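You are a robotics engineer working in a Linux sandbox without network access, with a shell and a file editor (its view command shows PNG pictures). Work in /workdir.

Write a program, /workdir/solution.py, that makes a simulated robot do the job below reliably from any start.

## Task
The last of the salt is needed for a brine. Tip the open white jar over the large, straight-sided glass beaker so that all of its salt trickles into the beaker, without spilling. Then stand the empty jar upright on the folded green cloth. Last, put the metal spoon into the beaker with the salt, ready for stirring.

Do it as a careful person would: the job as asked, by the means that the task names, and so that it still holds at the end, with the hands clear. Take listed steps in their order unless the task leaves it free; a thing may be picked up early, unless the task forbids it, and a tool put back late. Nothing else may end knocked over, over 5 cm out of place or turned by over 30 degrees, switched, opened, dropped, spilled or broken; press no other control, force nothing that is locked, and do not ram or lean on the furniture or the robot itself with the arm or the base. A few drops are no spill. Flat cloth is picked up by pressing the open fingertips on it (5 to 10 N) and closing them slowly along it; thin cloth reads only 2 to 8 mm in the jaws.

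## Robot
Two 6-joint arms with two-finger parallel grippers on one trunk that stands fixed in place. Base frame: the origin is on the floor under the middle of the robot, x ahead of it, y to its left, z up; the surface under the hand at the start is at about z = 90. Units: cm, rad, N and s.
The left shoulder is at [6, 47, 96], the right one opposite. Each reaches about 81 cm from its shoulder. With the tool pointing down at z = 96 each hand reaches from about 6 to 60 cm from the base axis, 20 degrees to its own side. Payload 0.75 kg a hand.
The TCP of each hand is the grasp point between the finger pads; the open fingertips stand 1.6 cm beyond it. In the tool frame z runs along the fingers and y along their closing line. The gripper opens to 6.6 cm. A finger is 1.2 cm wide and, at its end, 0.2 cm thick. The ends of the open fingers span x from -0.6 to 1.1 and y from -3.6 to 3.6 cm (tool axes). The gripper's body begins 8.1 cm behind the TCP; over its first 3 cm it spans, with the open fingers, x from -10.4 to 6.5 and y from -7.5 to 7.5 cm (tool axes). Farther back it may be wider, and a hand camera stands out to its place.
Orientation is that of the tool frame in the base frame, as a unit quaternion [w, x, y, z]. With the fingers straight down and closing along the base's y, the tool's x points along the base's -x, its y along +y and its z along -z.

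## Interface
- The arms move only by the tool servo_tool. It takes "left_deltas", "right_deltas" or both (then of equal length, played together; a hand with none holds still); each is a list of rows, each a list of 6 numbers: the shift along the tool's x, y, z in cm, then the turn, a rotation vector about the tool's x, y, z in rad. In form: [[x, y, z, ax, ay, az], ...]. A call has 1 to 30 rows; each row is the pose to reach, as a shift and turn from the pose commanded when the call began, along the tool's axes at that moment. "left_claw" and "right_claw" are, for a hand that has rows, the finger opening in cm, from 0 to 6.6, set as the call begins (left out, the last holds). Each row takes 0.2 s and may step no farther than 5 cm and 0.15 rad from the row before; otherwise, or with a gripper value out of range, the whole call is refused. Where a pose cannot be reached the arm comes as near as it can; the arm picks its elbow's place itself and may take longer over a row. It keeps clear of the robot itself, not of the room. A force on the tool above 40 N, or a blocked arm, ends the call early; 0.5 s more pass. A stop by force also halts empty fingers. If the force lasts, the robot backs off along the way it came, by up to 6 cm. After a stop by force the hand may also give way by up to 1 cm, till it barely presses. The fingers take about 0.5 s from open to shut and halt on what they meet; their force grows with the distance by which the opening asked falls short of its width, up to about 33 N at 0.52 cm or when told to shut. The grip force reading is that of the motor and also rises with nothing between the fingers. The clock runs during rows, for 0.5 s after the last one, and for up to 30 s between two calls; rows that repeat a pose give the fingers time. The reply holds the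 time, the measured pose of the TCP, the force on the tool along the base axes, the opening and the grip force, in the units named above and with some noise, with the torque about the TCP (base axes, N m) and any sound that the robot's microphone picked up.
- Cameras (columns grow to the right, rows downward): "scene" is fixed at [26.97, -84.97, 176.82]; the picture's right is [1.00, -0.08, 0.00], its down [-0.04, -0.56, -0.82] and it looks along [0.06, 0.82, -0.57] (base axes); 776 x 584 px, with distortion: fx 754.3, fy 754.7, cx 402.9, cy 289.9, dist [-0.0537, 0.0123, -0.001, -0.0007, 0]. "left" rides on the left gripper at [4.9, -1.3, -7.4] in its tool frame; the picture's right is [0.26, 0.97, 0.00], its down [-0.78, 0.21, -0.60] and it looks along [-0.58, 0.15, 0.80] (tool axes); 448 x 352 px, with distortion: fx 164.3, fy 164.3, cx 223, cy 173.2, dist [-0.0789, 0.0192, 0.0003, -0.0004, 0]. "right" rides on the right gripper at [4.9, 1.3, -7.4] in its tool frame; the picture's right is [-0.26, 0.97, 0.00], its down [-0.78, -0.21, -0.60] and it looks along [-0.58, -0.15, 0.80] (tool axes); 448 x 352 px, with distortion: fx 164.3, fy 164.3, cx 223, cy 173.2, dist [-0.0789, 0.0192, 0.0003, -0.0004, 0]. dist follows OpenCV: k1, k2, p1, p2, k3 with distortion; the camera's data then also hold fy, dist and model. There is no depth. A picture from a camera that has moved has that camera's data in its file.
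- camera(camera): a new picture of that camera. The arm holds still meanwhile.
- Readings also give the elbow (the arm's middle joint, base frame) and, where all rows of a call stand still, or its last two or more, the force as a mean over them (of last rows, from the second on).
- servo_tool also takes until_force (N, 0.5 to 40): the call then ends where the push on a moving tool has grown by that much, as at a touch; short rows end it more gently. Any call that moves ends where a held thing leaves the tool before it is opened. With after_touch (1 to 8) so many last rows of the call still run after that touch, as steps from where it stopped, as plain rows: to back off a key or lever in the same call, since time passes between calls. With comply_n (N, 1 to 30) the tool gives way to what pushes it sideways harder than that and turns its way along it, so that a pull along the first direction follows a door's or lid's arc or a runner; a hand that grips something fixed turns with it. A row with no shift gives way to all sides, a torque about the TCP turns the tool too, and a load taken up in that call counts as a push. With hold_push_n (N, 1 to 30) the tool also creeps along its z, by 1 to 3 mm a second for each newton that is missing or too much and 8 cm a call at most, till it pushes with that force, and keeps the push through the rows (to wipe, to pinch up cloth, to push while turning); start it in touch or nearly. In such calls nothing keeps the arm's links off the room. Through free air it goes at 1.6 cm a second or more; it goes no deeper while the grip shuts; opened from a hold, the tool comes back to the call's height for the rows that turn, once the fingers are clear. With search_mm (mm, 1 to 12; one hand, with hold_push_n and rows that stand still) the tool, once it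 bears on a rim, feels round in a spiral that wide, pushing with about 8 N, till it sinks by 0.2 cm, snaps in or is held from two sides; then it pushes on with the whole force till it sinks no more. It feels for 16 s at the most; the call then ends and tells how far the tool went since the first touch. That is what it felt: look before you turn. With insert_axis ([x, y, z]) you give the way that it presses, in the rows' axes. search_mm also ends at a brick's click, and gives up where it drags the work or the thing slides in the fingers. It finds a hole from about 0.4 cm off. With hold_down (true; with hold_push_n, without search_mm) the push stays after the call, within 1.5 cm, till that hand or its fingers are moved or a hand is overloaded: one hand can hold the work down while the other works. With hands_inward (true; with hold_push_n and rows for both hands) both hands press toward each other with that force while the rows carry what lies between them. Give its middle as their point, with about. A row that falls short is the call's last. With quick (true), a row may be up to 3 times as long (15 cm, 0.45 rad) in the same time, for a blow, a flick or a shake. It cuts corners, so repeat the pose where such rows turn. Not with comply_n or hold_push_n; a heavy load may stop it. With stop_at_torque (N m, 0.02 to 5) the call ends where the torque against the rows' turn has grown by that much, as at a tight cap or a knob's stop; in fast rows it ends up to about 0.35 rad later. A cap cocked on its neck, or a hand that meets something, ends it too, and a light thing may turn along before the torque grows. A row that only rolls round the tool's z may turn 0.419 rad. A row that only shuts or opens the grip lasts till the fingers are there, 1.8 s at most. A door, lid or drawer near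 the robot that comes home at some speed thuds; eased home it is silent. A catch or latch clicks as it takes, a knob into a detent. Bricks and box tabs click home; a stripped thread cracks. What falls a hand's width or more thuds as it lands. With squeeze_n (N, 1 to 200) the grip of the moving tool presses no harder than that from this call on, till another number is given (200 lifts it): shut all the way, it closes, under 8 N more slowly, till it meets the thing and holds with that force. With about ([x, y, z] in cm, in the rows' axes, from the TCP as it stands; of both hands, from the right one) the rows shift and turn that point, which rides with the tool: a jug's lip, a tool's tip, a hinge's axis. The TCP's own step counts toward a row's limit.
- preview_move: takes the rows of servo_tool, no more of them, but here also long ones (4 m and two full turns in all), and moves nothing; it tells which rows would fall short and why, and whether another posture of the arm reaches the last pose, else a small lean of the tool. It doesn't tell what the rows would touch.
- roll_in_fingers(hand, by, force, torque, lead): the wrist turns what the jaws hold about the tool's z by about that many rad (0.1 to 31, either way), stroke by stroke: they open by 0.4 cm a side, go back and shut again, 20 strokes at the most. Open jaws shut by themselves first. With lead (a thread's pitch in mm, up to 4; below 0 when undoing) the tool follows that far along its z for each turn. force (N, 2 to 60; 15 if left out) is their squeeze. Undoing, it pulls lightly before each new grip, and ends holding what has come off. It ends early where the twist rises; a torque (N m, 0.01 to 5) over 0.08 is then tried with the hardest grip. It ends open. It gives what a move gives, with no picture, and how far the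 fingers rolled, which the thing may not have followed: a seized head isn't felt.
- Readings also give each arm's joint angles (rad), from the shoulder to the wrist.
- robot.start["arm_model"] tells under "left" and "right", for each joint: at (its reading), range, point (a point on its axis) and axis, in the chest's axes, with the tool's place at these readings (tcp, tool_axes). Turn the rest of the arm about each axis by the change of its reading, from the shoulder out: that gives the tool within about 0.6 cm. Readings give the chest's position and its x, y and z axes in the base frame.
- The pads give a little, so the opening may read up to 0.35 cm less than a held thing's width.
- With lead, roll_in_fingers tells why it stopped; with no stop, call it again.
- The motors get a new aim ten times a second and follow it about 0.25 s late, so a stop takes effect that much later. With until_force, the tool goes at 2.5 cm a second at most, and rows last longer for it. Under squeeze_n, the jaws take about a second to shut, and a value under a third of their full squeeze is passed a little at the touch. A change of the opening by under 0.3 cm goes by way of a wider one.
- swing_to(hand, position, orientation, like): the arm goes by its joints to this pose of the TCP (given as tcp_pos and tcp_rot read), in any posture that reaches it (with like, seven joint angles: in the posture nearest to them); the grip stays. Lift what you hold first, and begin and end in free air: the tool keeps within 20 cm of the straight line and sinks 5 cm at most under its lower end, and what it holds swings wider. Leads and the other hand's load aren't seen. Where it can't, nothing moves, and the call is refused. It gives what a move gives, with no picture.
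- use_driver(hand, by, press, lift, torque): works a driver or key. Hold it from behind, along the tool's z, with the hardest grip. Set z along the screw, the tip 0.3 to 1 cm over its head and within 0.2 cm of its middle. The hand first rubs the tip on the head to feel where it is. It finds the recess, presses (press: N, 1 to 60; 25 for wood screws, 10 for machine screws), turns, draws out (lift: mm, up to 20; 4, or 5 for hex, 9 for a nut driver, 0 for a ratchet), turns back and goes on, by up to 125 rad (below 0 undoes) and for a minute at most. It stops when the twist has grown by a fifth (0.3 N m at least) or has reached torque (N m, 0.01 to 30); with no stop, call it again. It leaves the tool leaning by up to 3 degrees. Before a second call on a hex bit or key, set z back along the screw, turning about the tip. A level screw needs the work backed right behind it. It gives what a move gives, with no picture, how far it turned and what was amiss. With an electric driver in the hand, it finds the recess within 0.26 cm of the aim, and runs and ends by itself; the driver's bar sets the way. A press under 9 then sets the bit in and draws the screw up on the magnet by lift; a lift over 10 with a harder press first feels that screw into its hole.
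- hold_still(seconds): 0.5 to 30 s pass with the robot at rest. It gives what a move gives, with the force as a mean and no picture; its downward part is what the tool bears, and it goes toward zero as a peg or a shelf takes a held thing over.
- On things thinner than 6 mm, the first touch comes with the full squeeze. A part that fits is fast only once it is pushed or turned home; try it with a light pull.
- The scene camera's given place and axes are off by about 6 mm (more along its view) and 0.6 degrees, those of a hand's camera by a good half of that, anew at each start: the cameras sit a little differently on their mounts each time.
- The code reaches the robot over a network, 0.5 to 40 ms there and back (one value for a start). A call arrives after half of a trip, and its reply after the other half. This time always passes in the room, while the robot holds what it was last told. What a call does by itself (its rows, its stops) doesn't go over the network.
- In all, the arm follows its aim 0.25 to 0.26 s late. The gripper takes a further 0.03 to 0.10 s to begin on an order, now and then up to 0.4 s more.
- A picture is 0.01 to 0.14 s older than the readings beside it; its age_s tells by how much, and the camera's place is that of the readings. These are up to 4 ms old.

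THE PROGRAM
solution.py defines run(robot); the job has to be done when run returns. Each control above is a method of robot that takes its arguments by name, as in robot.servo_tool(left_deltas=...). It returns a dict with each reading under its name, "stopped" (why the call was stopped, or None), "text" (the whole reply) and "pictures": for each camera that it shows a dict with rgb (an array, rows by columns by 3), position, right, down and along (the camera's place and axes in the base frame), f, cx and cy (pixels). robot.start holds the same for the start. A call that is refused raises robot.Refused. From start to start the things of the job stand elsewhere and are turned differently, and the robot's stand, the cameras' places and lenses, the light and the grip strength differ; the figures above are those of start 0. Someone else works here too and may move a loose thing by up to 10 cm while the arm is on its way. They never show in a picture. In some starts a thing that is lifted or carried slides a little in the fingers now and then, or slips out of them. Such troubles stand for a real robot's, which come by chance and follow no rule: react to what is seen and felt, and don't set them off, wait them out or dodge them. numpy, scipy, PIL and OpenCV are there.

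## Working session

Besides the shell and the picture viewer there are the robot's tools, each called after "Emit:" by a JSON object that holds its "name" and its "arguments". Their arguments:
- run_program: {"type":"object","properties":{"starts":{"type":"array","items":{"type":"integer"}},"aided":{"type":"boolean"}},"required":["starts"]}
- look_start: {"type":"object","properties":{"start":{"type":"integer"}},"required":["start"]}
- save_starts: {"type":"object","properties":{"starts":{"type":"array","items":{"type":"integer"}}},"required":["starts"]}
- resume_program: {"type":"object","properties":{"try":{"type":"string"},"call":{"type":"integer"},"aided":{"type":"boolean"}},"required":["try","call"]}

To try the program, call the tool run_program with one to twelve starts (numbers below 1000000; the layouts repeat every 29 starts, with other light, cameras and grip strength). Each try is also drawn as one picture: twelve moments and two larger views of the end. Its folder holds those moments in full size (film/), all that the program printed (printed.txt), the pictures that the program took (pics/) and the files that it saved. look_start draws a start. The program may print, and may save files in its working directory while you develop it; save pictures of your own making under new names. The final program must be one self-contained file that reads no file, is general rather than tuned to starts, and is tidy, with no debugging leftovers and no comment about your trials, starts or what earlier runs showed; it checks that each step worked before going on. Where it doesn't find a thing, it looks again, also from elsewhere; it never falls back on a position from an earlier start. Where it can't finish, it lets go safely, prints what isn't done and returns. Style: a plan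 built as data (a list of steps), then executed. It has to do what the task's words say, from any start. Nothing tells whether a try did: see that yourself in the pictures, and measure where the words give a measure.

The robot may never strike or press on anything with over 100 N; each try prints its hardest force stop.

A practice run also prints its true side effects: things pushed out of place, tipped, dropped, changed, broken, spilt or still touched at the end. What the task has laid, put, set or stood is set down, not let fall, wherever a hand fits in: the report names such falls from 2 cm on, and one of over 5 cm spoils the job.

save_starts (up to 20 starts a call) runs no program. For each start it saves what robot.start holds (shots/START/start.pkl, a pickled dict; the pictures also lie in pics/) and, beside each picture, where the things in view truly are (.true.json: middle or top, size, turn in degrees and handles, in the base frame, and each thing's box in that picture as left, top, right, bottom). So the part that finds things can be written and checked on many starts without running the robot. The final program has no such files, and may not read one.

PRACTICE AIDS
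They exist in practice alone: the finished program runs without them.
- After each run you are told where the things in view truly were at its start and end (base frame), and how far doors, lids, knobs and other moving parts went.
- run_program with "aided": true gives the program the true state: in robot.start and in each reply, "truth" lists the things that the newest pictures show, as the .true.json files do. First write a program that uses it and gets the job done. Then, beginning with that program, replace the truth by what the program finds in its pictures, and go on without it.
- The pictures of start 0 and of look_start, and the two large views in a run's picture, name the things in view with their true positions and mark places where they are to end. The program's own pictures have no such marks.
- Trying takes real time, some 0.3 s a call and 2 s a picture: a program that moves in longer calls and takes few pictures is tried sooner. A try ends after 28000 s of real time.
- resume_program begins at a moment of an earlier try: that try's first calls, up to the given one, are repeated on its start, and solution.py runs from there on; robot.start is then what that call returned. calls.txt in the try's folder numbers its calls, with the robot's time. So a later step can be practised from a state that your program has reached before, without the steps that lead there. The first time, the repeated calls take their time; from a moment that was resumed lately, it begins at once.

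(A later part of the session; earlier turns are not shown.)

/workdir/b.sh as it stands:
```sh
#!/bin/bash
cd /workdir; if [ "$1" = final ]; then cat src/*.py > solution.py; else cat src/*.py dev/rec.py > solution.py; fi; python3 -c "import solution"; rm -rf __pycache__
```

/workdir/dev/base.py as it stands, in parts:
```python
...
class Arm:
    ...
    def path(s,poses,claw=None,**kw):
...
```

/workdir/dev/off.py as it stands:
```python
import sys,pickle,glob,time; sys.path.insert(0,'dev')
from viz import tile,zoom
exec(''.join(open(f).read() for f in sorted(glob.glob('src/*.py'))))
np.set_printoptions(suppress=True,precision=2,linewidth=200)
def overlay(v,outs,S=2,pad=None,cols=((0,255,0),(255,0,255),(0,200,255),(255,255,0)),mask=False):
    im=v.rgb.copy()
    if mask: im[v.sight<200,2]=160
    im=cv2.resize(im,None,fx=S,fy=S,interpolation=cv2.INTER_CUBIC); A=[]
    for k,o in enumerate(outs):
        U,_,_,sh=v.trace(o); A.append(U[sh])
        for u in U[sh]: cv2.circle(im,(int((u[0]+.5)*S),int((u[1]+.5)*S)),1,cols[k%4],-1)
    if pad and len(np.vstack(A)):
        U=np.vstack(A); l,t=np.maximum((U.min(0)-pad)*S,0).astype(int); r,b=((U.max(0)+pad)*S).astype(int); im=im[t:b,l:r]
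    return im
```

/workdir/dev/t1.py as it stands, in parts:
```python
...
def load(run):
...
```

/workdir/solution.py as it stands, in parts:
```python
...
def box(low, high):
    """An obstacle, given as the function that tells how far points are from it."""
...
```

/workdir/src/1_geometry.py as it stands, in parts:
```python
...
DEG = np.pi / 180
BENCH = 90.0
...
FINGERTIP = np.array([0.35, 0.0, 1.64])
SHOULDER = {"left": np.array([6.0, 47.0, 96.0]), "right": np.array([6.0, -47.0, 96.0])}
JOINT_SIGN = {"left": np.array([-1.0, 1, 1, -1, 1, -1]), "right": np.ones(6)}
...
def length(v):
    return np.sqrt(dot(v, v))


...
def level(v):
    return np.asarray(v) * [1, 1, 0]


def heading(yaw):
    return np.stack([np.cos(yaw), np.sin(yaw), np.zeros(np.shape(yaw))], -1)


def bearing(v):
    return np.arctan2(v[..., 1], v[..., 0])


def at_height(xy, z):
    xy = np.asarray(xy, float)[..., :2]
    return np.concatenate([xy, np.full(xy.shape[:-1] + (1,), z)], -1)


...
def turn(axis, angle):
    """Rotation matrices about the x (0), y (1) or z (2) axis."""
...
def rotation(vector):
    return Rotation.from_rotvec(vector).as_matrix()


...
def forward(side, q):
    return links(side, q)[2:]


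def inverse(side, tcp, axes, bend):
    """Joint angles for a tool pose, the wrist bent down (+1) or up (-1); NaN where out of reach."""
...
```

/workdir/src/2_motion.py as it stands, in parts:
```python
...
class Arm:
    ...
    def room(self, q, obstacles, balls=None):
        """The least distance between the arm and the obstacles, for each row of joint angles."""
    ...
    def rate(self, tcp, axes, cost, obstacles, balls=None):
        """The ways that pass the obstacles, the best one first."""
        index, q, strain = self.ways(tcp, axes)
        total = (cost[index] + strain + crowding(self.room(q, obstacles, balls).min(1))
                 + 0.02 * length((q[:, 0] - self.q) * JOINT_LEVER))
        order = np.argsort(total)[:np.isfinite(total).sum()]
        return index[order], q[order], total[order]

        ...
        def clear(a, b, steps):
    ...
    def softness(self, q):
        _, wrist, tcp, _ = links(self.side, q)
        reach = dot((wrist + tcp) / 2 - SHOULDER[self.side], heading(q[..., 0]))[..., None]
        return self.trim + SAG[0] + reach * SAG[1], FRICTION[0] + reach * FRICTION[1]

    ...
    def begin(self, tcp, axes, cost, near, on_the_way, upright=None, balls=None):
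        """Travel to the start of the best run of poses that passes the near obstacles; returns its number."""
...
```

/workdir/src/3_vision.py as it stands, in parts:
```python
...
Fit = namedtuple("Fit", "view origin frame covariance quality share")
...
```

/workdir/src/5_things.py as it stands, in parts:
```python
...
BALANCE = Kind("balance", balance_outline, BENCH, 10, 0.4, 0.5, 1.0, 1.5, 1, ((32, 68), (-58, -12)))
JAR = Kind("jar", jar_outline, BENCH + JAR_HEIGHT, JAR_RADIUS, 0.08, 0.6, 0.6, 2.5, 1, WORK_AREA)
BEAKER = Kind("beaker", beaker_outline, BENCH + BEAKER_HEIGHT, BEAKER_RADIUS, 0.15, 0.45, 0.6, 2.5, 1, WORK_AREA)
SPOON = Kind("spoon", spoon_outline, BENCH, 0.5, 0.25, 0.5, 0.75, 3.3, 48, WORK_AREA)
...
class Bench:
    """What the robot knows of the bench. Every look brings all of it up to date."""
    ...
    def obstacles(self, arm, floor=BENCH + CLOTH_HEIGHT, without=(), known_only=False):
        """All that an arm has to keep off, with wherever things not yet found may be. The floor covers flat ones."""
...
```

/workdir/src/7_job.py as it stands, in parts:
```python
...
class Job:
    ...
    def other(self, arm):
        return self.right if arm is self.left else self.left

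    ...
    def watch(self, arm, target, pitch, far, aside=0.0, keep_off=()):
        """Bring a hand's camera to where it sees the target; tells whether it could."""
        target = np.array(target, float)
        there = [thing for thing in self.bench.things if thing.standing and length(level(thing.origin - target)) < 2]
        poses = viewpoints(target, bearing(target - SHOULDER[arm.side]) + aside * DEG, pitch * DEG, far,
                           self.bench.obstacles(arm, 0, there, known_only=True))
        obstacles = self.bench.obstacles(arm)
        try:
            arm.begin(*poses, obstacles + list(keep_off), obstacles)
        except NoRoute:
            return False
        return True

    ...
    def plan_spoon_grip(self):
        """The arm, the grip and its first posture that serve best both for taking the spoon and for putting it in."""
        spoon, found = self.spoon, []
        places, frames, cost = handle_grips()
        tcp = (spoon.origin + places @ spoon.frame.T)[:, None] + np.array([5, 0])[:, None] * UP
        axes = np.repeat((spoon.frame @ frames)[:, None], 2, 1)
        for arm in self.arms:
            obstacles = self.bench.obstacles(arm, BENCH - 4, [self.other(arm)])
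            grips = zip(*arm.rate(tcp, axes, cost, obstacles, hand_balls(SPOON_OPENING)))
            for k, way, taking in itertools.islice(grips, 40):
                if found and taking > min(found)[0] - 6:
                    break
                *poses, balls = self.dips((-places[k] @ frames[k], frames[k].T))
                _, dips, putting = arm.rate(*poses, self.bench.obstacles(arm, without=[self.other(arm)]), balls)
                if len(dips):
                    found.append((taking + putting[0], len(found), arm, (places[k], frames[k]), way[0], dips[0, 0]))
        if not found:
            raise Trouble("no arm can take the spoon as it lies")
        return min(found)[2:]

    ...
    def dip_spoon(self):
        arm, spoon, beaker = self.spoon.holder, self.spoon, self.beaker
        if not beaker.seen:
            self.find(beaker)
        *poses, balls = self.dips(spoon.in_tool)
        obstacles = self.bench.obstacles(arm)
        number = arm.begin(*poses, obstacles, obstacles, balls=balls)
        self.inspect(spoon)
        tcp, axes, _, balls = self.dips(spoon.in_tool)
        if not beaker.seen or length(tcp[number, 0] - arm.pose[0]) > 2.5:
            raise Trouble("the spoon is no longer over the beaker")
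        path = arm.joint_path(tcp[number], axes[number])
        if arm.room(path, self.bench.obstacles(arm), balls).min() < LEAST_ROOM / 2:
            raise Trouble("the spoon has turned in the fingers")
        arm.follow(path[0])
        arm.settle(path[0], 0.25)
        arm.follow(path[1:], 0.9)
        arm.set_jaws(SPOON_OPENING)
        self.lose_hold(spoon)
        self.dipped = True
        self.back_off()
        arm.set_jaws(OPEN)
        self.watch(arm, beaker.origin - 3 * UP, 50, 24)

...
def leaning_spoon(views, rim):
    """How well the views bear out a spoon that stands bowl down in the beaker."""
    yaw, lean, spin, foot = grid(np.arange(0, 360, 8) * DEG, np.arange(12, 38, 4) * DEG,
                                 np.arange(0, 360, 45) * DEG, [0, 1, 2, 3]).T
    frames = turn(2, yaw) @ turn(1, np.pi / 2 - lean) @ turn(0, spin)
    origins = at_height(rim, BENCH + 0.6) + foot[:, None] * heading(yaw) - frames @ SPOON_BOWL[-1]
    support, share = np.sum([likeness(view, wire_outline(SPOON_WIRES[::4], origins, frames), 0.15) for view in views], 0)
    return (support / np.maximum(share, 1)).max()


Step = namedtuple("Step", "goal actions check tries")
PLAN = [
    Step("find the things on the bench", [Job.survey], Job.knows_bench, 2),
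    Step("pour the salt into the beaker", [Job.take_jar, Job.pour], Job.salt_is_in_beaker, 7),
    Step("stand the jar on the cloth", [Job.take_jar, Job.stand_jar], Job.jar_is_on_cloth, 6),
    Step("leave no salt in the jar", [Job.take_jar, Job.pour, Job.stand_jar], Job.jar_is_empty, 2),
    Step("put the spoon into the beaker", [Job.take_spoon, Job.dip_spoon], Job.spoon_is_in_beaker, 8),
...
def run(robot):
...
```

View /workdir/runs/009_start2/film.png

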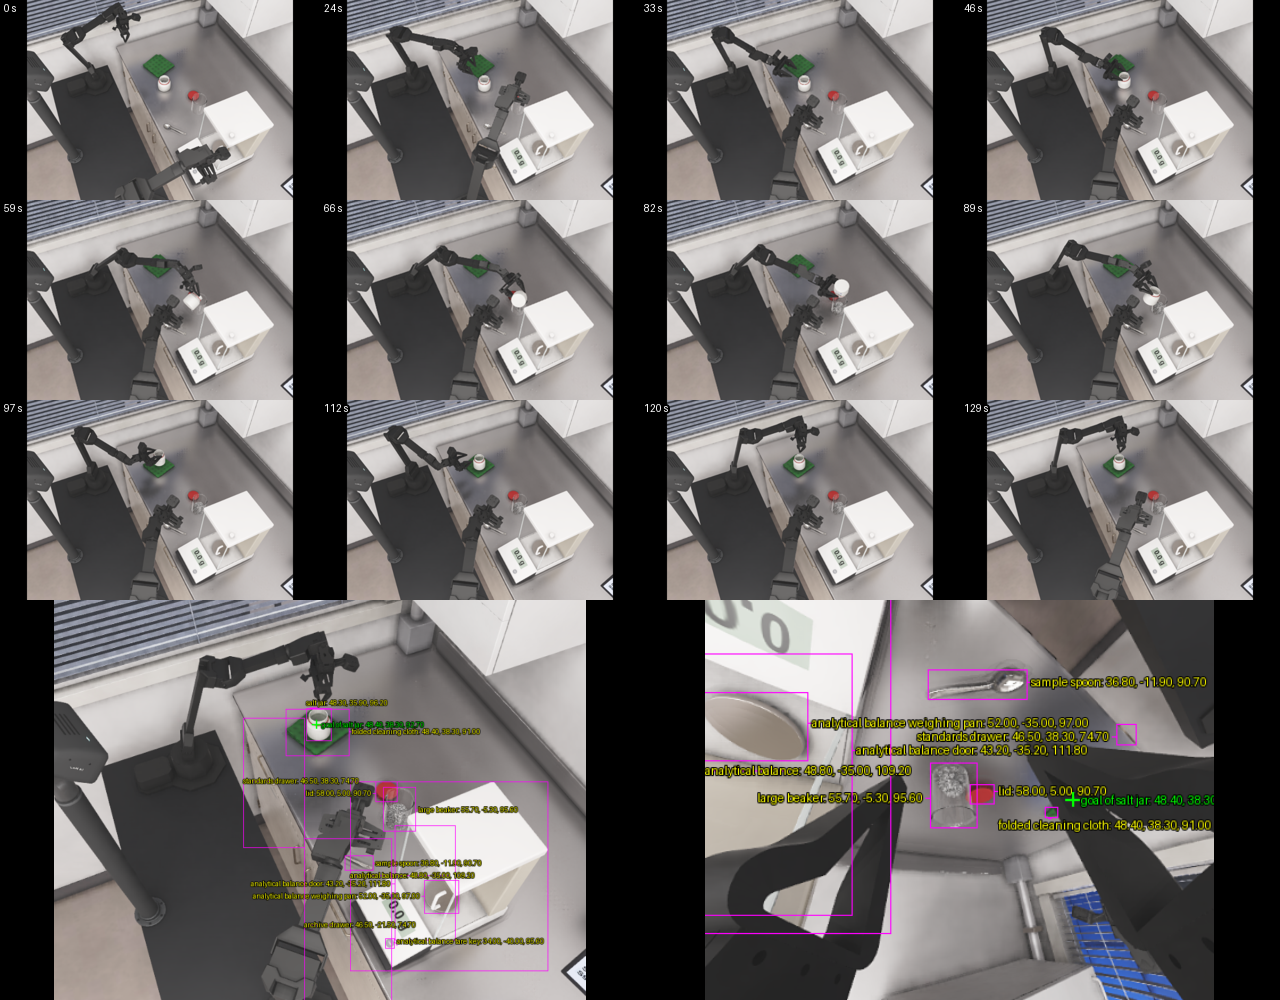

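```bash
cd /workdir; cat > dev/mock.py <<'E'
# kinematic stand-in for the simulator: tests planning logic only
import sys,json,io; exec(open('dev/off.py').read())
def truth(s):
    T={}
    for c in ('scene','left','right'): T.update({x['name']:x for x in json.load(open(f'shots/{s}/pics/000_{c}.true.json'))['things']})
    g=lambda n,z:at_height(T[n]['centre'],z)
    return dict(jar=g('salt jar',JAR.height),beaker=g('large beaker',BEAKER.height),cloth=g('folded cleaning cloth',92.),spoon=g('sample spoon',90.),balance=g('analytical balance',90.),yaw=T['sample spoon']['yaw']*DEG)
def free(W):
    sp=W['spoon']+np.linspace(-7,7,8)[:,None]*heading(W['yaw']); bal=box(W['balance']+[-18.3,-10.2,-50],W['balance']+[18.3,10.2,50])
    d=lambda a,b:length(level(a-b)).min()
    return (d(W['jar'],W['beaker'])>9.5 and d(W['jar'],sp)>5.5 and d(W['beaker'],sp)>5.5 and bal(sp).min()>2 and bal(W['jar'])>5 and bal(W['beaker'])>5.3
        and min(d(W['cloth'],W[k]) for k in('jar','beaker'))>14 and d(W['cloth'],sp)>11 and sp[:,0].min()>23.5 and min(W['jar'][0],W['beaker'][0])>27 and W['cloth'][0]>30 and W['cloth'][1]<52)
class Robot:
    class Refused(Exception): pass
    def __init__(s,start,W):
        s.start=dict(pickle.load(open(f'shots/{start}/start.pkl','rb'))); s.W=W; s.r=dict(s.start); s.t=0; s.calls=0
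        s.aim={k:np.delete(s.r[k+'_joint angles'],2)*JOINT_SIGN[k] for k in SHOULDER}; s.held={}
    def done(s,k,q):
        s.aim[k]=q; s.r=dict(s.r); s.calls+=1; a=s.job.left if k=='left' else s.job.right
        s.r[k+'_joint angles']=np.insert((q+a.softness(q)[0]-a.trim)*JOINT_SIGN[k],2,0); s.r.update(stopped=None,text='',time_s=round(s.t,1)); return s.r
    def swing_to(s,hand,position,orientation,like): s.t+=1.5; return s.done(hand,np.delete(like,2)*JOINT_SIGN[hand])
    def hold_still(s,seconds): s.t+=seconds; return s.r
    def servo_tool(s,**a):
        k='left' if 'left_deltas' in a else 'right'; rows=np.array(a[k+'_deltas']); o,f=forward(k,s.aim[k]); W=s.W
        q=inverse(k,o+rows[:,:3]@f.T,f@rotation(rows[:,3:]),np.sign(s.aim[k][4])); assert np.isfinite(q).all(); s.t+=.2*len(rows)+.5
        r=s.done(k,q[-1])
        if k+'_claw' in a:
            w=a[k+'_claw']; o,f=forward(k,np.delete(r[k+'_joint angles'],2)*JOINT_SIGN[k])
            if w==0:
                if length(o-W['jar'])<2.5: w=6.1; s.held[k]=('jar',(W['jar']-o)@f,f.T)
                elif length(o-W['spoon'])<7: w=.7; s.held[k]=('spoon',(W['spoon']-o)@f,f.T@turn(2,W['yaw']))
            elif k in s.held:
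                n,p,fr=s.held.pop(k); p=o+f@p
                if n=='jar': W[n]=at_height(p,JAR.height+2*(length(level(p-W['cloth']))<8))
                elif p[2]>94: W['in']=True; W[n]=p
                else: W[n]=at_height(p,90); W['yaw']=bearing((f@fr)[:,0])
            r[k+'_width']=w
        return r
def _init(b,link,arms):
    b.link,b.arms=link,arms; b.things=b.balance,b.jar,b.beaker,b.spoon=list(map(Thing,(BALANCE,JAR,BEAKER,SPOON))); b.cloth,b.cloth_seen=None,False; b.views=[]; b.lid=None
def _look(b,cameras=(),wanted=(),doubt=.8,earlier=()):
    W=b.link.robot.W; b.cloth,b.cloth_seen=W['cloth'],True
    class V: sight=np.zeros(3); camera='left'
    b.views=[V]
    for th in b.things:
        if th.holder:
            tcp,axes=th.holder.pose; th.origin,th.frame=tcp+axes@th.in_tool[0],axes@th.in_tool[1]
        elif (th in wanted or th.standing) and not(th is b.spoon and W.get('in')):
            th.origin,th.mark=W[th.name],1
            if th is b.spoon: th.frame=turn(2,W['yaw'])
        else: continue
        th.seen=[Fit(V,th.origin,th.frame,np.eye(3),1,1)]
Bench.__init__=_init; Bench.look=_look; Bench.snap=lambda *a:None
Job.salt_is_in_beaker=lambda j:j.tipped
speckle=lambda *a:0.5; leaning_spoon=lambda *a:1
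LOG=[]
def note(cls,name,fmt):
    f=getattr(cls,name)
    def g(s,*a,**k):
        t=time.process_time(); r=f(s,*a,**k); LOG.append(fmt(s,r,a)+f'({time.process_time()-t:.0f}s)'); return r
    setattr(cls,name,g)
note(Job,'plan_pour',lambda j,r,a:f'P{np.array(r[0])}')
note(Job,'plan_spoon_grip',lambda j,r,a:f'S {r[0].side[0]} at{(r[1][0]+r[1][1]@FINGERTIP)[0]:.1f} z{r[1][1][:,2]} x{r[1][1][0,0]:.0f}' if r else 'none')
_ji=Job.__init__
def _jinit(j,robot): _ji(j,robot); robot.job=j
Job.__init__=_jinit
def trial(s,seed=None,which=None):
    W=truth(s); what=''
    if seed is not None:
        rng=np.random.default_rng(seed*100+s); k=which or rng.choice(['jar','beaker','spoon','cloth'])
        for _ in range(300):
            V=dict(W); V[k]=W[k]+rng.uniform(4,10)*heading(rng.uniform(0,7))
            if k=='spoon': V['yaw']=W['yaw']+rng.uniform(-.5,.5)
            if free(V): W=V; what=f'{k}->{V[k][:2].round(0)}'; break
    R=Robot(s,W); LOG.clear(); out=io.StringIO(); t=time.process_time()
    with contextlib.redirect_stdout(out): run(R)
    txt=out.getvalue().strip().split('\n')
    return R,txt,f"{s} {seed} {what} t{R.t:.0f} cpu{time.process_time()-t:.0f} {' '.join(LOG[:5])} {sorted(set(x[:110] for x in txt[:-1]))} {txt[-1][:8]}"
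if __name__=='__main__':
    for s in eval(sys.argv[1]):
        for seed in eval(sys.argv[2]) if len(sys.argv)>2 else [None]:
            R,txt,line=trial(s,seed,sys.argv[3] if len(sys.argv)>3 else None)
            if seed is None or len(txt)>1 or not txt[-1].startswith('Done'): print(line,flush=True)
E
export OMP_NUM_THREADS=1 OPENBLAS_NUM_THREADS=1; (timeout 550 python3 dev/mock.py 'range(0,15)' > /tmp/a.txt 2>&1 & timeout 550 python3 dev/mock.py 'range(15,29)' > /tmp/b.txt 2>&1; wait); cat /tmp/a.txt /tmp/b.txt
```

```text
0 None  t179 cpu8 P[1.   0.52 0.  ](0s) P[1.   0.52 0.  ](0s) ['To pour the salt into the beaker: the arm has no clear way to tip the jar over the beaker.'] Not done
1 None  t173 cpu6 P[-1.    0.52  0.  ](0s) P[1.   0.52 0.  ](0s) ['To pour the salt into the beaker: the arm has no clear way to tip the jar over the beaker.'] Not done
2 None  t180 cpu5 P[-1.    0.52  0.  ](0s) P[1.   0.35 0.  ](0s) ['To pour the salt into the beaker: the arm has no clear way to tip the jar over the beaker.'] Not done
3 None  t46 cpu2  ['To pour the salt into the beaker: the arm has no clear way to tip the jar over the beaker.'] Not done
4 None  t345 cpu10 P[1.   0.52 0.  ](0s) P[1.   0.52 0.  ](0s) P[1.   0.52 1.2 ](2s) P[1.   0.52 1.2 ](1s) P[1.   0.52 1.2 ](1s) [] Not done
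5 None  t128 cpu3 P[1.   0.17 1.2 ](0s) ['To pour the salt into the beaker: the arm has no clear way to tip the jar over the beaker.'] Not done
6 None  t207 cpu6 P[1.   0.52 0.  ](0s) P[1.   0.35 0.  ](0s) P[1.   0.17 1.2 ](1s) ['Nothing could be set down safely: the left arm has no clear way there.', 'To pour the salt into the beaker: the arm has no clear way to tip the jar over the beaker.'] Not done
7 None  t172 cpu6 P[-1.    0.35  0.  ](0s) P[1.   0.35 0.  ](0s) ['To pour the salt into the beaker: the arm has no clear way to tip the jar over the beaker.'] Not done
8 None  t191 cpu8 P[1.   0.52 0.  ](0s) P[1.   0.52 0.  ](0s) ['To pour the salt into the beaker: the arm has no clear way to tip the jar over the beaker.'] Not done
9 None  t168 cpu9 P[1.   0.52 0.  ](0s) P[1.   0.52 0.  ](0s) ['To pour the salt into the beaker: the arm has no clear way to tip the jar over the beaker.'] Not done
10 None  t180 cpu7 P[1.   0.52 0.  ](0s) P[1.   0.52 0.  ](0s) ['To pour the salt into the beaker: the arm has no clear way to tip the jar over the beaker.'] Not done
11 None  t134 cpu4 P[-1.    0.17  1.2 ](0s) ['To pour the salt into the beaker: the arm has no clear way to tip the jar over the beaker.'] Not done
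12 None  t319 cpu4 P[-1.    0.17  0.  ](0s) P[-1.    0.17  0.  ](0s) P[-1.    0.17  0.  ](0s) P[-1.    0.17  0.  ](0s) P[-1.    0.17  0.  ](0s) [] Not done
13 None  t360 cpu9 P[-1.    0.52  0.  ](0s) P[1.   0.52 0.  ](0s) P[1.   0.52 1.2 ](1s) P[1.   0.52 1.2 ](1s) P[1.   0.52 1.2 ](1s) [] Not done
14 None  t183 cpu5 P[-1.    0.52  0.  ](0s) P[1.   0.35 0.  ](0s) ['To pour the salt into the beaker: the arm has no clear way to tip the jar over the beaker.'] Not done
15 None  t174 cpu6 P[1.   0.52 0.  ](0s) P[1.   0.52 0.  ](0s) ['To pour the salt into the beaker: the arm has no clear way to tip the jar over the beaker.'] Not done
16 None  t332 cpu4 P[-1.    0.35  0.  ](0s) P[-1.    0.35  0.  ](0s) P[-1.    0.35  0.  ](0s) P[-1.    0.35  0.  ](0s) P[-1.    0.35  0.  ](0s) [] Not done
17 None  t191 cpu7 P[-1.    0.52  0.  ](0s) P[1.   0.52 0.  ](0s) ['To pour the salt into the beaker: the arm has no clear way to tip the jar over the beaker.'] Not done
18 None  t188 cpu9 P[1.   0.52 0.  ](0s) P[1.   0.52 0.  ](0s) ['Nothing could be set down safely: the left arm has no clear way there.', 'To pour the salt into the beaker: the arm has no clear way to tip the jar over the beaker.'] Not done
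19 None  t348 cpu10 P[-1.    0.52  0.  ](0s) P[1.   0.52 0.  ](0s) P[1.   0.52 1.2 ](1s) P[1.   0.52 1.2 ](1s) P[1.   0.52 1.2 ](1s) [] Not done
20 None  t184 cpu5 P[-1.    0.17  0.  ](0s) P[1.   0.35 1.2 ](0s) ['To pour the salt into the beaker: the arm has no clear way to tip the jar over the beaker.'] Not done
21 None  t332 cpu2 P[1.   0.52 0.  ](0s) P[1.   0.52 0.  ](0s) P[1.   0.52 0.  ](0s) P[1.   0.52 0.  ](0s) P[1.   0.52 0.  ](0s) [] Not done
22 None  t196 cpu7 P[1.   0.52 0.  ](0s) P[1.   0.52 0.  ](0s) ['To pour the salt into the beaker: the arm has no clear way to tip the jar over the beaker.'] Not done
23 None  t170 cpu5 P[-1.    0.52  0.  ](0s) P[1.   0.35 0.  ](0s) ['To pour the salt into the beaker: the arm has no clear way to tip the jar over the beaker.'] Not done
24 None  t191 cpu7 P[1.   0.52 0.  ](0s) P[1.   0.52 0.  ](0s) ['To pour the salt into the beaker: the arm has no clear way to tip the jar over the beaker.'] Not done
25 None  t169 cpu7 P[-1.    0.52  0.  ](0s) P[1.   0.35 0.  ](0s) ['To pour the salt into the beaker: the arm has no clear way to tip the jar over the beaker.'] Not done
26 None  t158 cpu8 P[-1.    0.52  0.  ](0s) P[1.   0.52 0.  ](0s) ['To pour the salt into the beaker: the arm has no clear way to tip the jar over the beaker.'] Not done
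27 None  t201 cpu8 P[1.   0.52 0.  ](0s) P[1.   0.52 0.  ](0s) ['To pour the salt into the beaker: the arm has no clear way to tip the jar over the beaker.'] Not done
28 None  t181 cpu7 P[1.   0.52 0.  ](0s) P[1.   0.52 0.  ](0s) ['To pour the salt into the beaker: the arm has no clear way to tip the jar over the beaker.'] Not done
```

```bash
cd /workdir; python3 - <<'E'
import sys; sys.path.insert(0,'dev'); from ed import *
sub('dev/mock.py',"Job.__init__=_jinit\n","Job.__init__=_jinit\nPLAN=[Step(p.goal,[getattr(Job,a.__name__) for a in p.actions],getattr(Job,p.check.__name__),min(p.tries,3)) for p in PLAN]\n")
sub('dev/mock.py',"x[:110] for x","x.split(': ',1)[-1][:60] for x")
E
cat > m.sh <<'E'
#!/bin/bash
export OMP_NUM_THREADS=1 OPENBLAS_NUM_THREADS=1; cd /workdir
timeout 570 python3 dev/mock.py "list($1)[::2]" ${2:+"$2"} $3 > /tmp/a.txt 2>&1 & timeout 570 python3 dev/mock.py "list($1)[1::2]" ${2:+"$2"} $3 > /tmp/b.txt 2>&1; wait; cat /tmp/a.txt /tmp/b.txt | sed 's/  */ /g; s/ None//'
E
chmod +x m.sh; ./m.sh 'range(29)'
```

```text
0 t90 cpu22 P[1. 0.52 0. ](0s) ['no arm can take the spoon as it lies.'] Not done
2 t96 cpu18 P[-1. 0.52 0. ](0s) ['no arm can take the spoon as it lies.'] Not done
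4 t90 cpu32 P[1. 0.52 0. ](0s) ['no arm can take the spoon as it lies.'] Not done
6 t95 cpu16 P[1. 0.52 0. ](0s) ['no arm can take the spoon as it lies.'] Not done
8 t93 cpu18 P[1. 0.52 0. ](0s) ['no arm can take the spoon as it lies.'] Not done
10 t93 cpu15 P[1. 0.52 0. ](0s) ['no arm can take the spoon as it lies.'] Not done
12 t90 cpu10 P[-1. 0.17 0. ](0s) ['no arm can take the spoon as it lies.'] Not done
14 t90 cpu20 P[-1. 0.52 0. ](0s) ['no arm can take the spoon as it lies.'] Not done
16 t86 cpu17 P[-1. 0.35 0. ](0s) ['no arm can take the spoon as it lies.'] Not done
18 t94 cpu11 P[1. 0.52 0. ](0s) ['no arm can take the spoon as it lies.'] Not done
20 t89 cpu17 P[-1. 0.17 0. ](0s) ['no arm can take the spoon as it lies.'] Not done
22 t92 cpu24 P[1. 0.52 0. ](0s) ['no arm can take the spoon as it lies.'] Not done
24 t90 cpu20 P[1. 0.52 0. ](0s) ['no arm can take the spoon as it lies.'] Not done
26 t80 cpu6 P[-1. 0.52 0. ](0s) ['the left arm has no clear way there.'] Not done
28 t88 cpu29 P[1. 0.52 0. ](0s) ['no arm can take the spoon as it lies.'] Not done
1 t91 cpu9 P[-1. 0.52 0. ](0s) ['no arm can take the spoon as it lies.'] Not done
3 t46 cpu1 ['the arm has no clear way to tip the jar over the beaker.'] Not done
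5 t84 cpu14 P[1. 0.17 1.2 ](0s) ['no arm can take the spoon as it lies.'] Not done
7 t84 cpu21 P[-1. 0.35 0. ](0s) ['no arm can take the spoon as it lies.'] Not done
9 t94 cpu26 P[1. 0.52 0. ](0s) ['no arm can take the spoon as it lies.'] Not done
11 t89 cpu15 P[-1. 0.17 1.2 ](0s) ['no arm can take the spoon as it lies.'] Not done
13 t88 cpu15 P[-1. 0.52 0. ](0s) ['no arm can take the spoon as it lies.'] Not done
15 t92 cpu14 P[1. 0.52 0. ](0s) ['no arm can take the spoon as it lies.'] Not done
17 t94 cpu11 P[-1. 0.52 0. ](0s) ['no arm can take the spoon as it lies.'] Not done
19 t92 cpu22 P[-1. 0.52 0. ](0s) ['no arm can take the spoon as it lies.'] Not done
21 t91 cpu18 P[1. 0.52 0. ](0s) ['no arm can take the spoon as it lies.'] Not done
23 t87 cpu23 P[-1. 0.52 0. ](0s) ['no arm can take the spoon as it lies.'] Not done
25 t84 cpu18 P[-1. 0.52 0. ](0s) ['no arm can take the spoon as it lies.'] Not done
27 t96 cpu24 P[1. 0.52 0. ](0s) ['no arm can take the spoon as it lies.'] Not done
```

```bash
cd /workdir; python3 - <<'E'
import sys; sys.path.insert(0,'dev'); from ed import *
sub('7',"self.bench.obstacles(arm, without=[self.other(arm)]), balls)","obstacles, balls)")
sub('7','''        obstacles = self.bench.obstacles(arm)
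        number = arm.begin(*poses, obstacles, obstacles, balls=balls)''','''        number = arm.begin(*poses, self.bench.obstacles(arm, BENCH - 4), self.bench.obstacles(arm), balls=balls)''')
sub('7',"arm.room(path, self.bench.obstacles(arm), balls)","arm.room(path, self.bench.obstacles(arm, BENCH - 4), balls)")
E
./m.sh 'range(29)'
```

```text
0 t140 cpu3 P[1. 0.52 0. ](0s) S r at-5.2 z[ 0.34 0. -0.94] x-1(1s) [] Done: th
2 t145 cpu7 P[-1. 0.52 0. ](0s) S r at-5.2 z[ 0. 0. -1.] x-1(5s) [] Done: th
4 t136 cpu2 P[1. 0.52 0. ](0s) S r at-4.4 z[ 0.5 0. -0.87] x1(1s) [] Done: th
6 t95 cpu20 P[1. 0.52 0. ](0s) ['no arm can take the spoon as it lies.'] Not done
8 t137 cpu2 P[1. 0.52 0. ](0s) S l at-5.2 z[ 0.77 0. -0.64] x1(0s) [] Done: th
10 t136 cpu2 P[1. 0.52 0. ](0s) S l at-4.4 z[ 0.5 0. -0.87] x1(1s) [] Done: th
12 t135 cpu2 P[-1. 0.17 0. ](0s) S r at-5.2 z[ 0.17 -0.17 -0.97] x1(0s) [] Done: th
14 t137 cpu7 P[-1. 0.52 0. ](0s) S l at-5.2 z[ 0.17 0.17 -0.97] x1(5s) [] Done: th
16 t132 cpu7 P[-1. 0.35 0. ](0s) S r at-5.2 z[-0.17 -0.17 -0.97] x1(5s) [] Done: th
18 t142 cpu2 P[1. 0.52 0. ](0s) S r at-5.2 z[ 0.34 0. -0.94] x-1(0s) [] Done: th
20 t136 cpu2 P[-1. 0.17 0. ](0s) S r at-5.2 z[ 0.34 0. -0.94] x-1(1s) [] Done: th
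22 t140 cpu2 P[1. 0.52 0. ](0s) S l at-5.2 z[ 0.34 0. -0.94] x-1(0s) [] Done: th
24 t135 cpu6 P[1. 0.52 0. ](0s) S r at-5.2 z[ 0.34 0. -0.94] x-1(5s) [] Done: th
26 t80 cpu7 P[-1. 0.52 0. ](0s) ['the left arm has no clear way there.'] Not done
28 t135 cpu7 P[1. 0.52 0. ](0s) S r at-5.2 z[ 0.17 0. -0.98] x-1(5s) [] Done: th
1 t136 cpu4 P[-1. 0.52 0. ](0s) S r at-5.2 z[ 0. 0. -1.] x1(2s) [] Done: th
3 t46 cpu1 ['the arm has no clear way to tip the jar over the beaker.'] Not done
5 t133 cpu2 P[1. 0.17 1.2 ](0s) S r at-5.2 z[ 0.34 0. -0.94] x-1(1s) [] Done: th
7 t84 cpu21 P[-1. 0.35 0. ](0s) ['no arm can take the spoon as it lies.'] Not done
9 t139 cpu3 P[1. 0.52 0. ](0s) S l at-5.2 z[ 0.34 0. -0.94] x-1(1s) [] Done: th
11 t136 cpu3 P[-1. 0.17 1.2 ](0s) S r at-5.2 z[ 0.17 -0.34 -0.93] x1(1s) [] Done: th
13 t139 cpu9 P[-1. 0.52 0. ](0s) S r at-5.2 z[-0.17 0. -0.98] x1(7s) [] Done: th
15 t140 cpu2 P[1. 0.52 0. ](0s) S l at-5.2 z[ 0.34 0. -0.94] x-1(0s) [] Done: th
17 t142 cpu5 P[-1. 0.52 0. ](0s) S r at-5.2 z[ 0. 0. -1.] x-1(4s) [] Done: th
19 t139 cpu4 P[-1. 0.52 0. ](0s) S r at-5.2 z[ 0. 0. -1.] x1(3s) [] Done: th
21 t107 cpu7 P[1. 0.52 0. ](0s) S r at-5.2 z[-0.17 -0.17 -0.97] x1(6s) ['the right arm has no clear way there.'] Not done
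23 t139 cpu11 P[-1. 0.52 0. ](0s) S r at-5.2 z[ 0. 0. -1.] x-1(8s) [] Done: th
25 t132 cpu3 P[-1. 0.52 0. ](0s) S r at-5.2 z[ 0.17 -0.17 -0.97] x1(1s) [] Done: th
27 t143 cpu4 P[1. 0.52 0. ](0s) S r at-5.2 z[ 0.17 0. -0.98] x-1(2s) [] Done: th
```

```bash
cd /workdir; python3 - <<'E'
import sys; sys.path.insert(0,'dev'); from ed import *
sub('7',"SPOON_WIRES[::4]","SPOON_WIRES[::4]")
sub('6',"< 1.3","< 1.5")
E
./b.sh; cat > o.sh <<'E'
#!/bin/bash
# o.sh run [from-pattern]: the log without rivals
sed -n "/${2:-.}/,\$p" /workdir/runs/$1/out.txt | grep -v '^     rival' | sed 's/  */ /g; s/ q \[.*//; s/\[ /[/g; s/ \]/]/g' | cut -c1-230
E
chmod +x o.sh
```

```text
(no output)
```

Emit:
{"name": "run_program", "arguments": {"starts": [0,10], "aided": true}}

```text
start 0: the program ran to its end; ended at 118 s after 77 calls; force stops 0; side effects: none; picture: runs/010_start0/film.png
truly, at the start (base frame, cm): salt jar middle [38.0, 25.0, 94.1], turned 26.0 degrees; large beaker middle [52.4, 7.1, 95.6], turned 95.0 degrees; folded cleaning cloth middle [34.5, 45.9, 91.0], turned -2.0 degrees; sample spoon middle [32.1, -2.5, 90.7], turned 4.0 degrees; analytical balance door middle [38.2, -40.2, 111.8], turned to 0.0 degrees (shut 0.0, open 100.0); analytical balance tare key middle [29.0, -45.0, 95.6], slid to -0.0 (shut 0.0, open 0.2); analytical balance middle [43.8, -40.0, 109.2], turned 0.0 degrees; plastic beaker middle [39.0, -78.0, 95.6], turned 100.0 degrees; lid middle [53.0, 21.9, 90.7], turned 0.0 degrees
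truly, at the end (base frame, cm): salt jar middle [38.0, 24.9, 94.1], turned 25.0 degrees; large beaker middle [52.4, 7.1, 95.6], turned 95.0 degrees; folded cleaning cloth middle [34.5, 45.9, 91.0], turned -2.0 degrees; sample spoon middle [32.1, -2.5, 90.7], turned 4.0 degrees; lid middle [53.0, 21.9, 90.7], turned 0.0 degrees; analytical balance door middle [38.2, -40.2, 111.8], turned to 0.0 degrees (shut 0.0, open 100.0); analytical balance middle [43.8, -40.0, 109.2], turned 0.0 degrees
truly, parts that move: analytical balance door turns from 0 (shut) to 100 (open) degrees: 0 at the start, 0 to 0 on the way, 0 at the end; analytical balance tare key slides from 0 (shut) to 2 (open) mm: -0 at the start, -0 to -0 on the way, -0 at the end; analytical balance weighing pan slides from 0 (shut) to 1 (open) mm: -0 at the start, -0 to -0 on the way, -0 at the end; archive drawer slides from 0 (shut) to 380 (open) mm: 0 at the start, 0 to 0 on the way, 0 at the end
To stand the jar on the cloth: the left arm has no clear way there.
To stand the jar on the cloth: the left arm has no clear way there.
To stand the jar on the cloth: the left arm has no clear way there.
To stand the jar on the cloth: the left arm has no clear way there.
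To stand the jar on the cloth: the left arm has no clear way there.
To stand the jar on the cloth: the left arm has no clear way there.
Not done: stand the jar on the cloth; leave no salt in the jar; put the spoon into the beaker; take the hands away.

start 10: the program ran to its end; ended at 382 s after 256 calls; force stops 0; side effects: none; picture: runs/010_start10/film.png
truly, at the start (base frame, cm): salt jar middle [39.2, 9.7, 94.1], turned -30.0 degrees; large beaker middle [56.6, 1.0, 95.6], turned -60.0 degrees; folded cleaning cloth middle [52.8, 38.8, 91.0], turned -66.0 degrees; sample spoon middle [36.6, -5.1, 90.7], turned -110.0 degrees; analytical balance door middle [38.2, -35.2, 111.8], turned to 0.0 degrees (shut 0.0, open 100.0); analytical balance tare key middle [29.0, -40.0, 95.6], slid to -0.0 (shut 0.0, open 0.2); plastic beaker middle [39.0, -73.0, 95.6], turned 100.0 degrees; analytical balance middle [43.8, -35.0, 109.2], turned 0.0 degrees; analytical balance weighing pan middle [47.0, -35.0, 97.0], slid to -0.0 (shut 0.0, open 0.1); standards drawer middle [41.5, 38.3, 74.7], slid to 0.0 (shut 0.0, open 38.0)
truly, at the end (base frame, cm): salt jar middle [51.8, 37.2, 96.2], turned 3.0 degrees; large beaker middle [56.6, 1.0, 95.6], turned -60.0 degrees; folded cleaning cloth middle [52.8, 38.8, 91.0], turned -66.0 degrees; sample spoon middle [41.8, -8.6, 90.7], turned -111.0 degrees; analytical balance door middle [38.2, -35.2, 111.8], turned to 0.0 degrees (shut 0.0, open 100.0); lid middle [58.4, 15.0, 90.7], turned 0.0 degrees; analytical balance middle [43.8, -35.0, 109.2], turned 0.0 degrees; analytical balance weighing pan middle [47.0, -35.0, 97.0], slid to -0.0 (shut 0.0, open 0.1); analytical balance tare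 key middle [29.0, -40.0, 95.6], slid to -0.0 (shut 0.0, open 0.2); archive drawer middle [41.5, -21.5, 74.7], slid to 0.0 (shut 0.0, open 38.0)
truly, parts that move: analytical balance door turns from 0 (shut) to 100 (open) degrees: 0 at the start, 0 to 0 on the way, 0 at the end; analytical balance tare key slides from 0 (shut) to 2 (open) mm: -0 at the start, -0 to -0 on the way, -0 at the end; analytical balance weighing pan slides from 0 (shut) to 1 (open) mm: -0 at the start, -0 to -0 on the way, -0 at the end; standards drawer slides from 0 (shut) to 380 (open) mm: 0 at the start, 0 to 0 on the way, 0 at the end; archive drawer slides from 0 (shut) to 380 (open) mm: 0 at the start, 0 to 0 on the way, 0 at the end
To pour the salt into the beaker: the jar has slid in the fingers.
To pour the salt into the beaker: the left arm did not get there: stopped in row 8 (left hand): the held thing left the tool; the commanded pose is now the measured one.
To put the spoon into the beaker: the spoon or the beaker is no longer where it was.
To put the spoon into the beaker: the jaws shut to 0.0 cm, which doesn't fit the spoon.
To put the spoon into the beaker: the jaws shut to 0.0 cm, which doesn't fit the spoon.
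To put the spoon into the beaker: the jaws shut to 0.0 cm, which doesn't fit the spoon.
To put the spoon into the beaker: the jaws shut to 0.01 cm, which doesn't fit the spoon.
To put the spoon into the beaker: the jaws shut to 0.0 cm, which doesn't fit the spoon.
To put the spoon into the beaker: the jaws shut to 0.01 cm, which doesn't fit the spoon.
To put the spoon into the beaker: the jaws shut to 0.01 cm, which doesn't fit the spoon.
Not done: put the spoon into the beaker; take the hands away.
```

```bash
cd /workdir; ./o.sh 010_start10 'grip left' | head -120; cat runs/010_start10/printed.txt | tail -5 | cut -c1-300
```

```text
> grip left jar 
 jaws 0 6.0 33.5
 l 46.4 [38.7 10.8 101.6] err [-0.01 0. -0.12]
 look #32 slr 0.6s | J [0.1 0.5 0.] l1.00 held [-0.15 -0.1 0.72] [-0.98 -0.02 -0.18] w6.0 | B22 [0.2 0.4 0.] r0.61 | C [-0. -0.3]
> pour
> plan_pour
 style [1. 0.52 0.] -0.47 0.1s
 l 52.9 [56.1 6. 111.5] err [0.08 0.05 -0.21]
 look #38 slr 0.6s | J [0.2 0.6 -0.] l1.22 held [0.52 -0.06 0.81] [-0.97 -0. -0.22] w5.9 | B22 [0.2 0.5 0.] r0.61 | C [-1.4 -1.1]
!! the jar has slid in the fingers
> recover
> salt_is_in_beaker
> take_jar
 look #41 slr 0.6s | J [0.2 0.6 -0.] l1.23 held [0.53 -0.06 0.84] [-0.98 -0. -0.22] w5.9 | B22 [0.2 0.5 0.] r0.62 | C [-1.4 -1.1]
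> set_jar_down 
 l 59.5 [39. 10.6 102.] err [0.04 -0.16 -0.01]
 look #47 slr 0.5s | J [0.2 0.5 0.] l1.11 held [0.52 -0.02 0.84] [-0.97 0.01 -0.22] w5.9 | B22 [0.2 0.5 0.] r0.62 | C [-0. -0.3]
 l 61.9 [38.9 10.7 99.9] err [0.03 -0.05 -0.29]
 l 63.7 [38.9 10.8 100.4] err [0.02 0.01 0.2]
 l 65.8 [38.9 10.7 99.] err [0.01 -0.07 0.37]
 jaws 6.6 6.58 0.1
> lose_hold jar
> back_off
 l 69.6 [36.9 13. 99.9] err [0.04 0.05 0.43]
 l 71.5 [34.1 16.4 103.3] err [0.13 0.08 0.45]
> find jar
 look #56 slr 0.5s | J24 [0.1 0.4 0.] s1.03 l1.29 r1.15 | B22 [0.2 0.5 0.] l0.58 r0.63 | C [-0.5 -0.5]
 l 73.9 [33.9 16.2 101.1] err [0.13 -0.01 0.35]
 look #58 l 0.3s | J24 [0.1 0.5 0.] l1.07 | B22 [0.2 0.5 0.] | C [-0.5 -0.5]
 l 76.8 [36.9 13. 98.5] err [0.08 0.05 0.35]
 l 78.3 [36.8 12.9 98.1] err [-0.04 -0.06 -0.02]
 look #61 l 0.2s | J24 [0.1 0.4 0.] l1.03 | B22 [0.2 0.5 0.] | C [-0.5 -0.5]
 l 80.5 [38.8 10.7 98.3] err [0.04 0.03 0.02]
 look #63 l 0.3s | J24 [0.1 0.5 0.] l1.02 | B22 [0.2 0.5 0.] | C [-0.5 -0.5]
> grip left jar 
 jaws 0 5.93 32.5
!! the left arm did not get there: stopped in row 8 (left hand): the held thing left the tool; the commanded pose is now the measured one
> recover
> lose_hold jar
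 jaws 3.6 3.58 0.1
> back_off
 l 89.2 [36.8 12.8 102.6] err [0.02 -0.09 0.25]
 l 91.2 [33.7 16.1 105.4] err [-0.05 0.01 0.1]
> salt_is_in_beaker
> take_jar
> find jar
 look #72 slr 0.6s | J26 [0. 0.4 0.] s0.99 l1.14 r1.15 | B22 [0.2 0.5 0.] l0.70 r0.62 | C [-0.5 -0.4]
 jaws 6.6 6.6 0.1
 l 95.2 [33.8 16.2 100.7] err [-0.05 -0.05 0.]
 look #75 l 0.3s | J26 [0. 0.4 0.] l1.07 | B22 [0.2 0.5 0.] | C [-0.5 -0.4]
 l 98.1 [36.9 12.9 98.1] err [0.01 0.05 -0.14]
 l 99.7 [36.8 12.8 98.4] err [-0.09 -0.1 0.23]
 l 101.2 [37. 12.9 98.1] err [0.12 0.06 -0.1]
 l 102.8 [36.9 12.8 98.2] err [-0.01 -0.04 0.04]
 look #80 l 0.2s | J26 [0. 0.5 0.] l1.02 | B22 [0.2 0.5 0.] | C [-0.5 -0.4]
 l 104.9 [38.9 10.7 98.1] err [-0. -0.02 -0.02]
 look #82 l 0.2s | J26 [0. 0.5 0.] l1.01 | B22 [0.1 0.5 0.] | C [-0.5 -0.4]
> grip left jar 
 jaws 0 5.92 33.0
 l 109.0 [38.8 10.6 101.7] err [-0.04 -0.07 0.08]
 look #87 slr 0.6s | J [-0. 0.5 0.1] l1.03 held [-0.25 -0.05 0.72] [-0.98 -0.01 -0.18] w5.92 | B22 [0.2 0.5 0.] r0.61 | C [-0.1 -0.2]
> pour
> plan_pour
 style [1. 0.52 0.] -0.47 0.1s
 l 115.6 [56. 6. 111.4] err [-0. -0.02 -0.2]
 look #93 slr 0.6s | J [0.1 0.6 0.] l1.13 held [-0.24 -0.09 0.69] [-0.98 -0.02 -0.18] w5.91 | B22 [0.2 0.5 0.] r0.62 | C [-1.2 -0.9]
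 l 119.8 [56.9 4.1 107.9] err [-0.04 -0.15 -0.25]
 look #97 slr 0.6s | J [0.1 0.6 0.1] l1.00 held [-0.18 -0.09 0.69] [-0.97 -0.01 -0.24] w5.9 | B22 [0.2 0.5 0.] l0.93 r0.63 | C [-1.2 -0.9]
 l 127.0 [56.1 1.7 106.2] err [-0.15 -0.12 -0.16]
 look #101 slr 0.6s | J [0.1 0.6 0.1] l0.98 held [-0.19 -0.07 0.68] [-0.97 -0.01 -0.24] w5.9 | B22 [0.2 0.5 0.] r0.61 | C [-1.2 -0.9]
 l 135.8 [55. 1. 105.8] err [-0.05 -0.1 -0.18]
 l 146.6 [56. 6. 111.9] err [-0.04 -0.02 0.26]
> salt_is_in_beaker
 look #109 slr 0.6s | J [0.1 0.5 0.1] l1.14 held [-0.19 -0.09 0.8] [-0.98 -0.01 -0.22] w5.88 | B22 [0.1 0.5 0.] r0.64 | C [-1.4 -1.1]
 speckle scene None
 speckle left None
 speckle right 5.94
 speckle scene None
 speckle left None
 speckle right 5.94
> jar_is_on_cloth
> take_jar
 look #112 slr 0.6s | J [0.1 0.6 -0.] l1.13 held [-0.16 -0.08 0.7] [-0.97 -0.01 -0.24] w5.88 | B22 [0.1 0.5 0.] r0.64 | C [-1.4 -1.1]
> stand_jar
> set_jar_down 
 l 154.4 [50.7 37.8 103.6] err [-0.07 -0.13 0.26]
 look #118 slr 0.7s | J [-0.1 0.4 -0.1] l1.08 held [-0.17 -0.03 0.82] [-0.98 0. -0.21] w5.88 | B22 [0.1 0.5 0.] r0.71 | C [-0.6 -0.7]
 l 157.1 [50.6 37.9 101.6] err [0. 0.04 0.09]
 l 159.3 [50.7 37.9 100.2] err [0.11 0. 0.33]
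 jaws 6.6 6.62 0.1
> lose_hold jar
> back_off
 l 162.8 [47.8 38.5 100.9] err [0.03 0.02 0.18]
 l 164.7 [43.5 39.4 104.1] err [0.07 -0.03 0.27]
> jar_is_on_cloth
> find jar
 look #126 slr 0.6s | J28 [-0.1 0.4 -0.1] s0.82 l1.26 | B22 [0.1 0.5 0.] r0.71 | C [-0.7 -0.5]
> jar_is_empty
> watch left 
 l 171.8 [53.5 37.2 104.4] err [0.16 -0.1 -0.02]
 look #130 l 0.2s | J28 [-0. 0.5 -0.1] l0.95 | B22 [0.1 0.5 0.] | C [-0.7 -0.5]
 speckle left 0.94
> spoon_is_in_beaker
> take_spoon
> find spoon
 look #133 slr 5.7s | J28 [-0. 0.5 -0.1] s0.77 l0.95 | B22 [0.1 0.5 0.] r0.72 | C [-0.3 -0.3]
> watch right 
 r 181.4 [31.6 -16.9 112.5] err [-0.1 0.05 -0.04]
 look #137 slr 5.6s | J28 [0. 0.4 -0.1] s0.64 l0.96 | B22 [0.1 0.5 0.] r0.56 | S30 [0.3 0.2 0.] s0.57 r0.58 | C [-0.3 -0.3]
> plan_spoon_grip
 grip left [-4.4 0. 0.25] [0.5 0. -0.87] [0.87 0. 0.5] 0.4s
> watch_beaker right 
> watch right 
 r 190.1 [36.4 -9.4 112.6] err [-0.11 0.13 -0.04]
 jaws 3.6 3.6 0.1
 l 197.5 [39. 0.2 96.6] err [0.1 -0.1 0.07]
 look #143 slr 2.1s | J28 [-0. 0.4 -0.1] | B22 [0.1 0.5 0.] r0.66 | S32 [0.6 0.5 0.] s0.51 l0.72 | C [-0.3 -0.3]
!! the spoon or the beaker is no longer where it was
> recover
> spoon_is_in_beaker
To put the spoon into the beaker: the jaws shut to 0.01 cm, which doesn't fit the spoon.
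To put the spoon into the beaker: the jaws shut to 0.0 cm, which doesn't fit the spoon.
To put the spoon into the beaker: the jaws shut to 0.01 cm, which doesn't fit the spoon.
To put the spoon into the beaker: the jaws shut to 0.01 cm, which doesn't fit the spoon.
Not done: put the spoon into the beaker; take the hands away.
```

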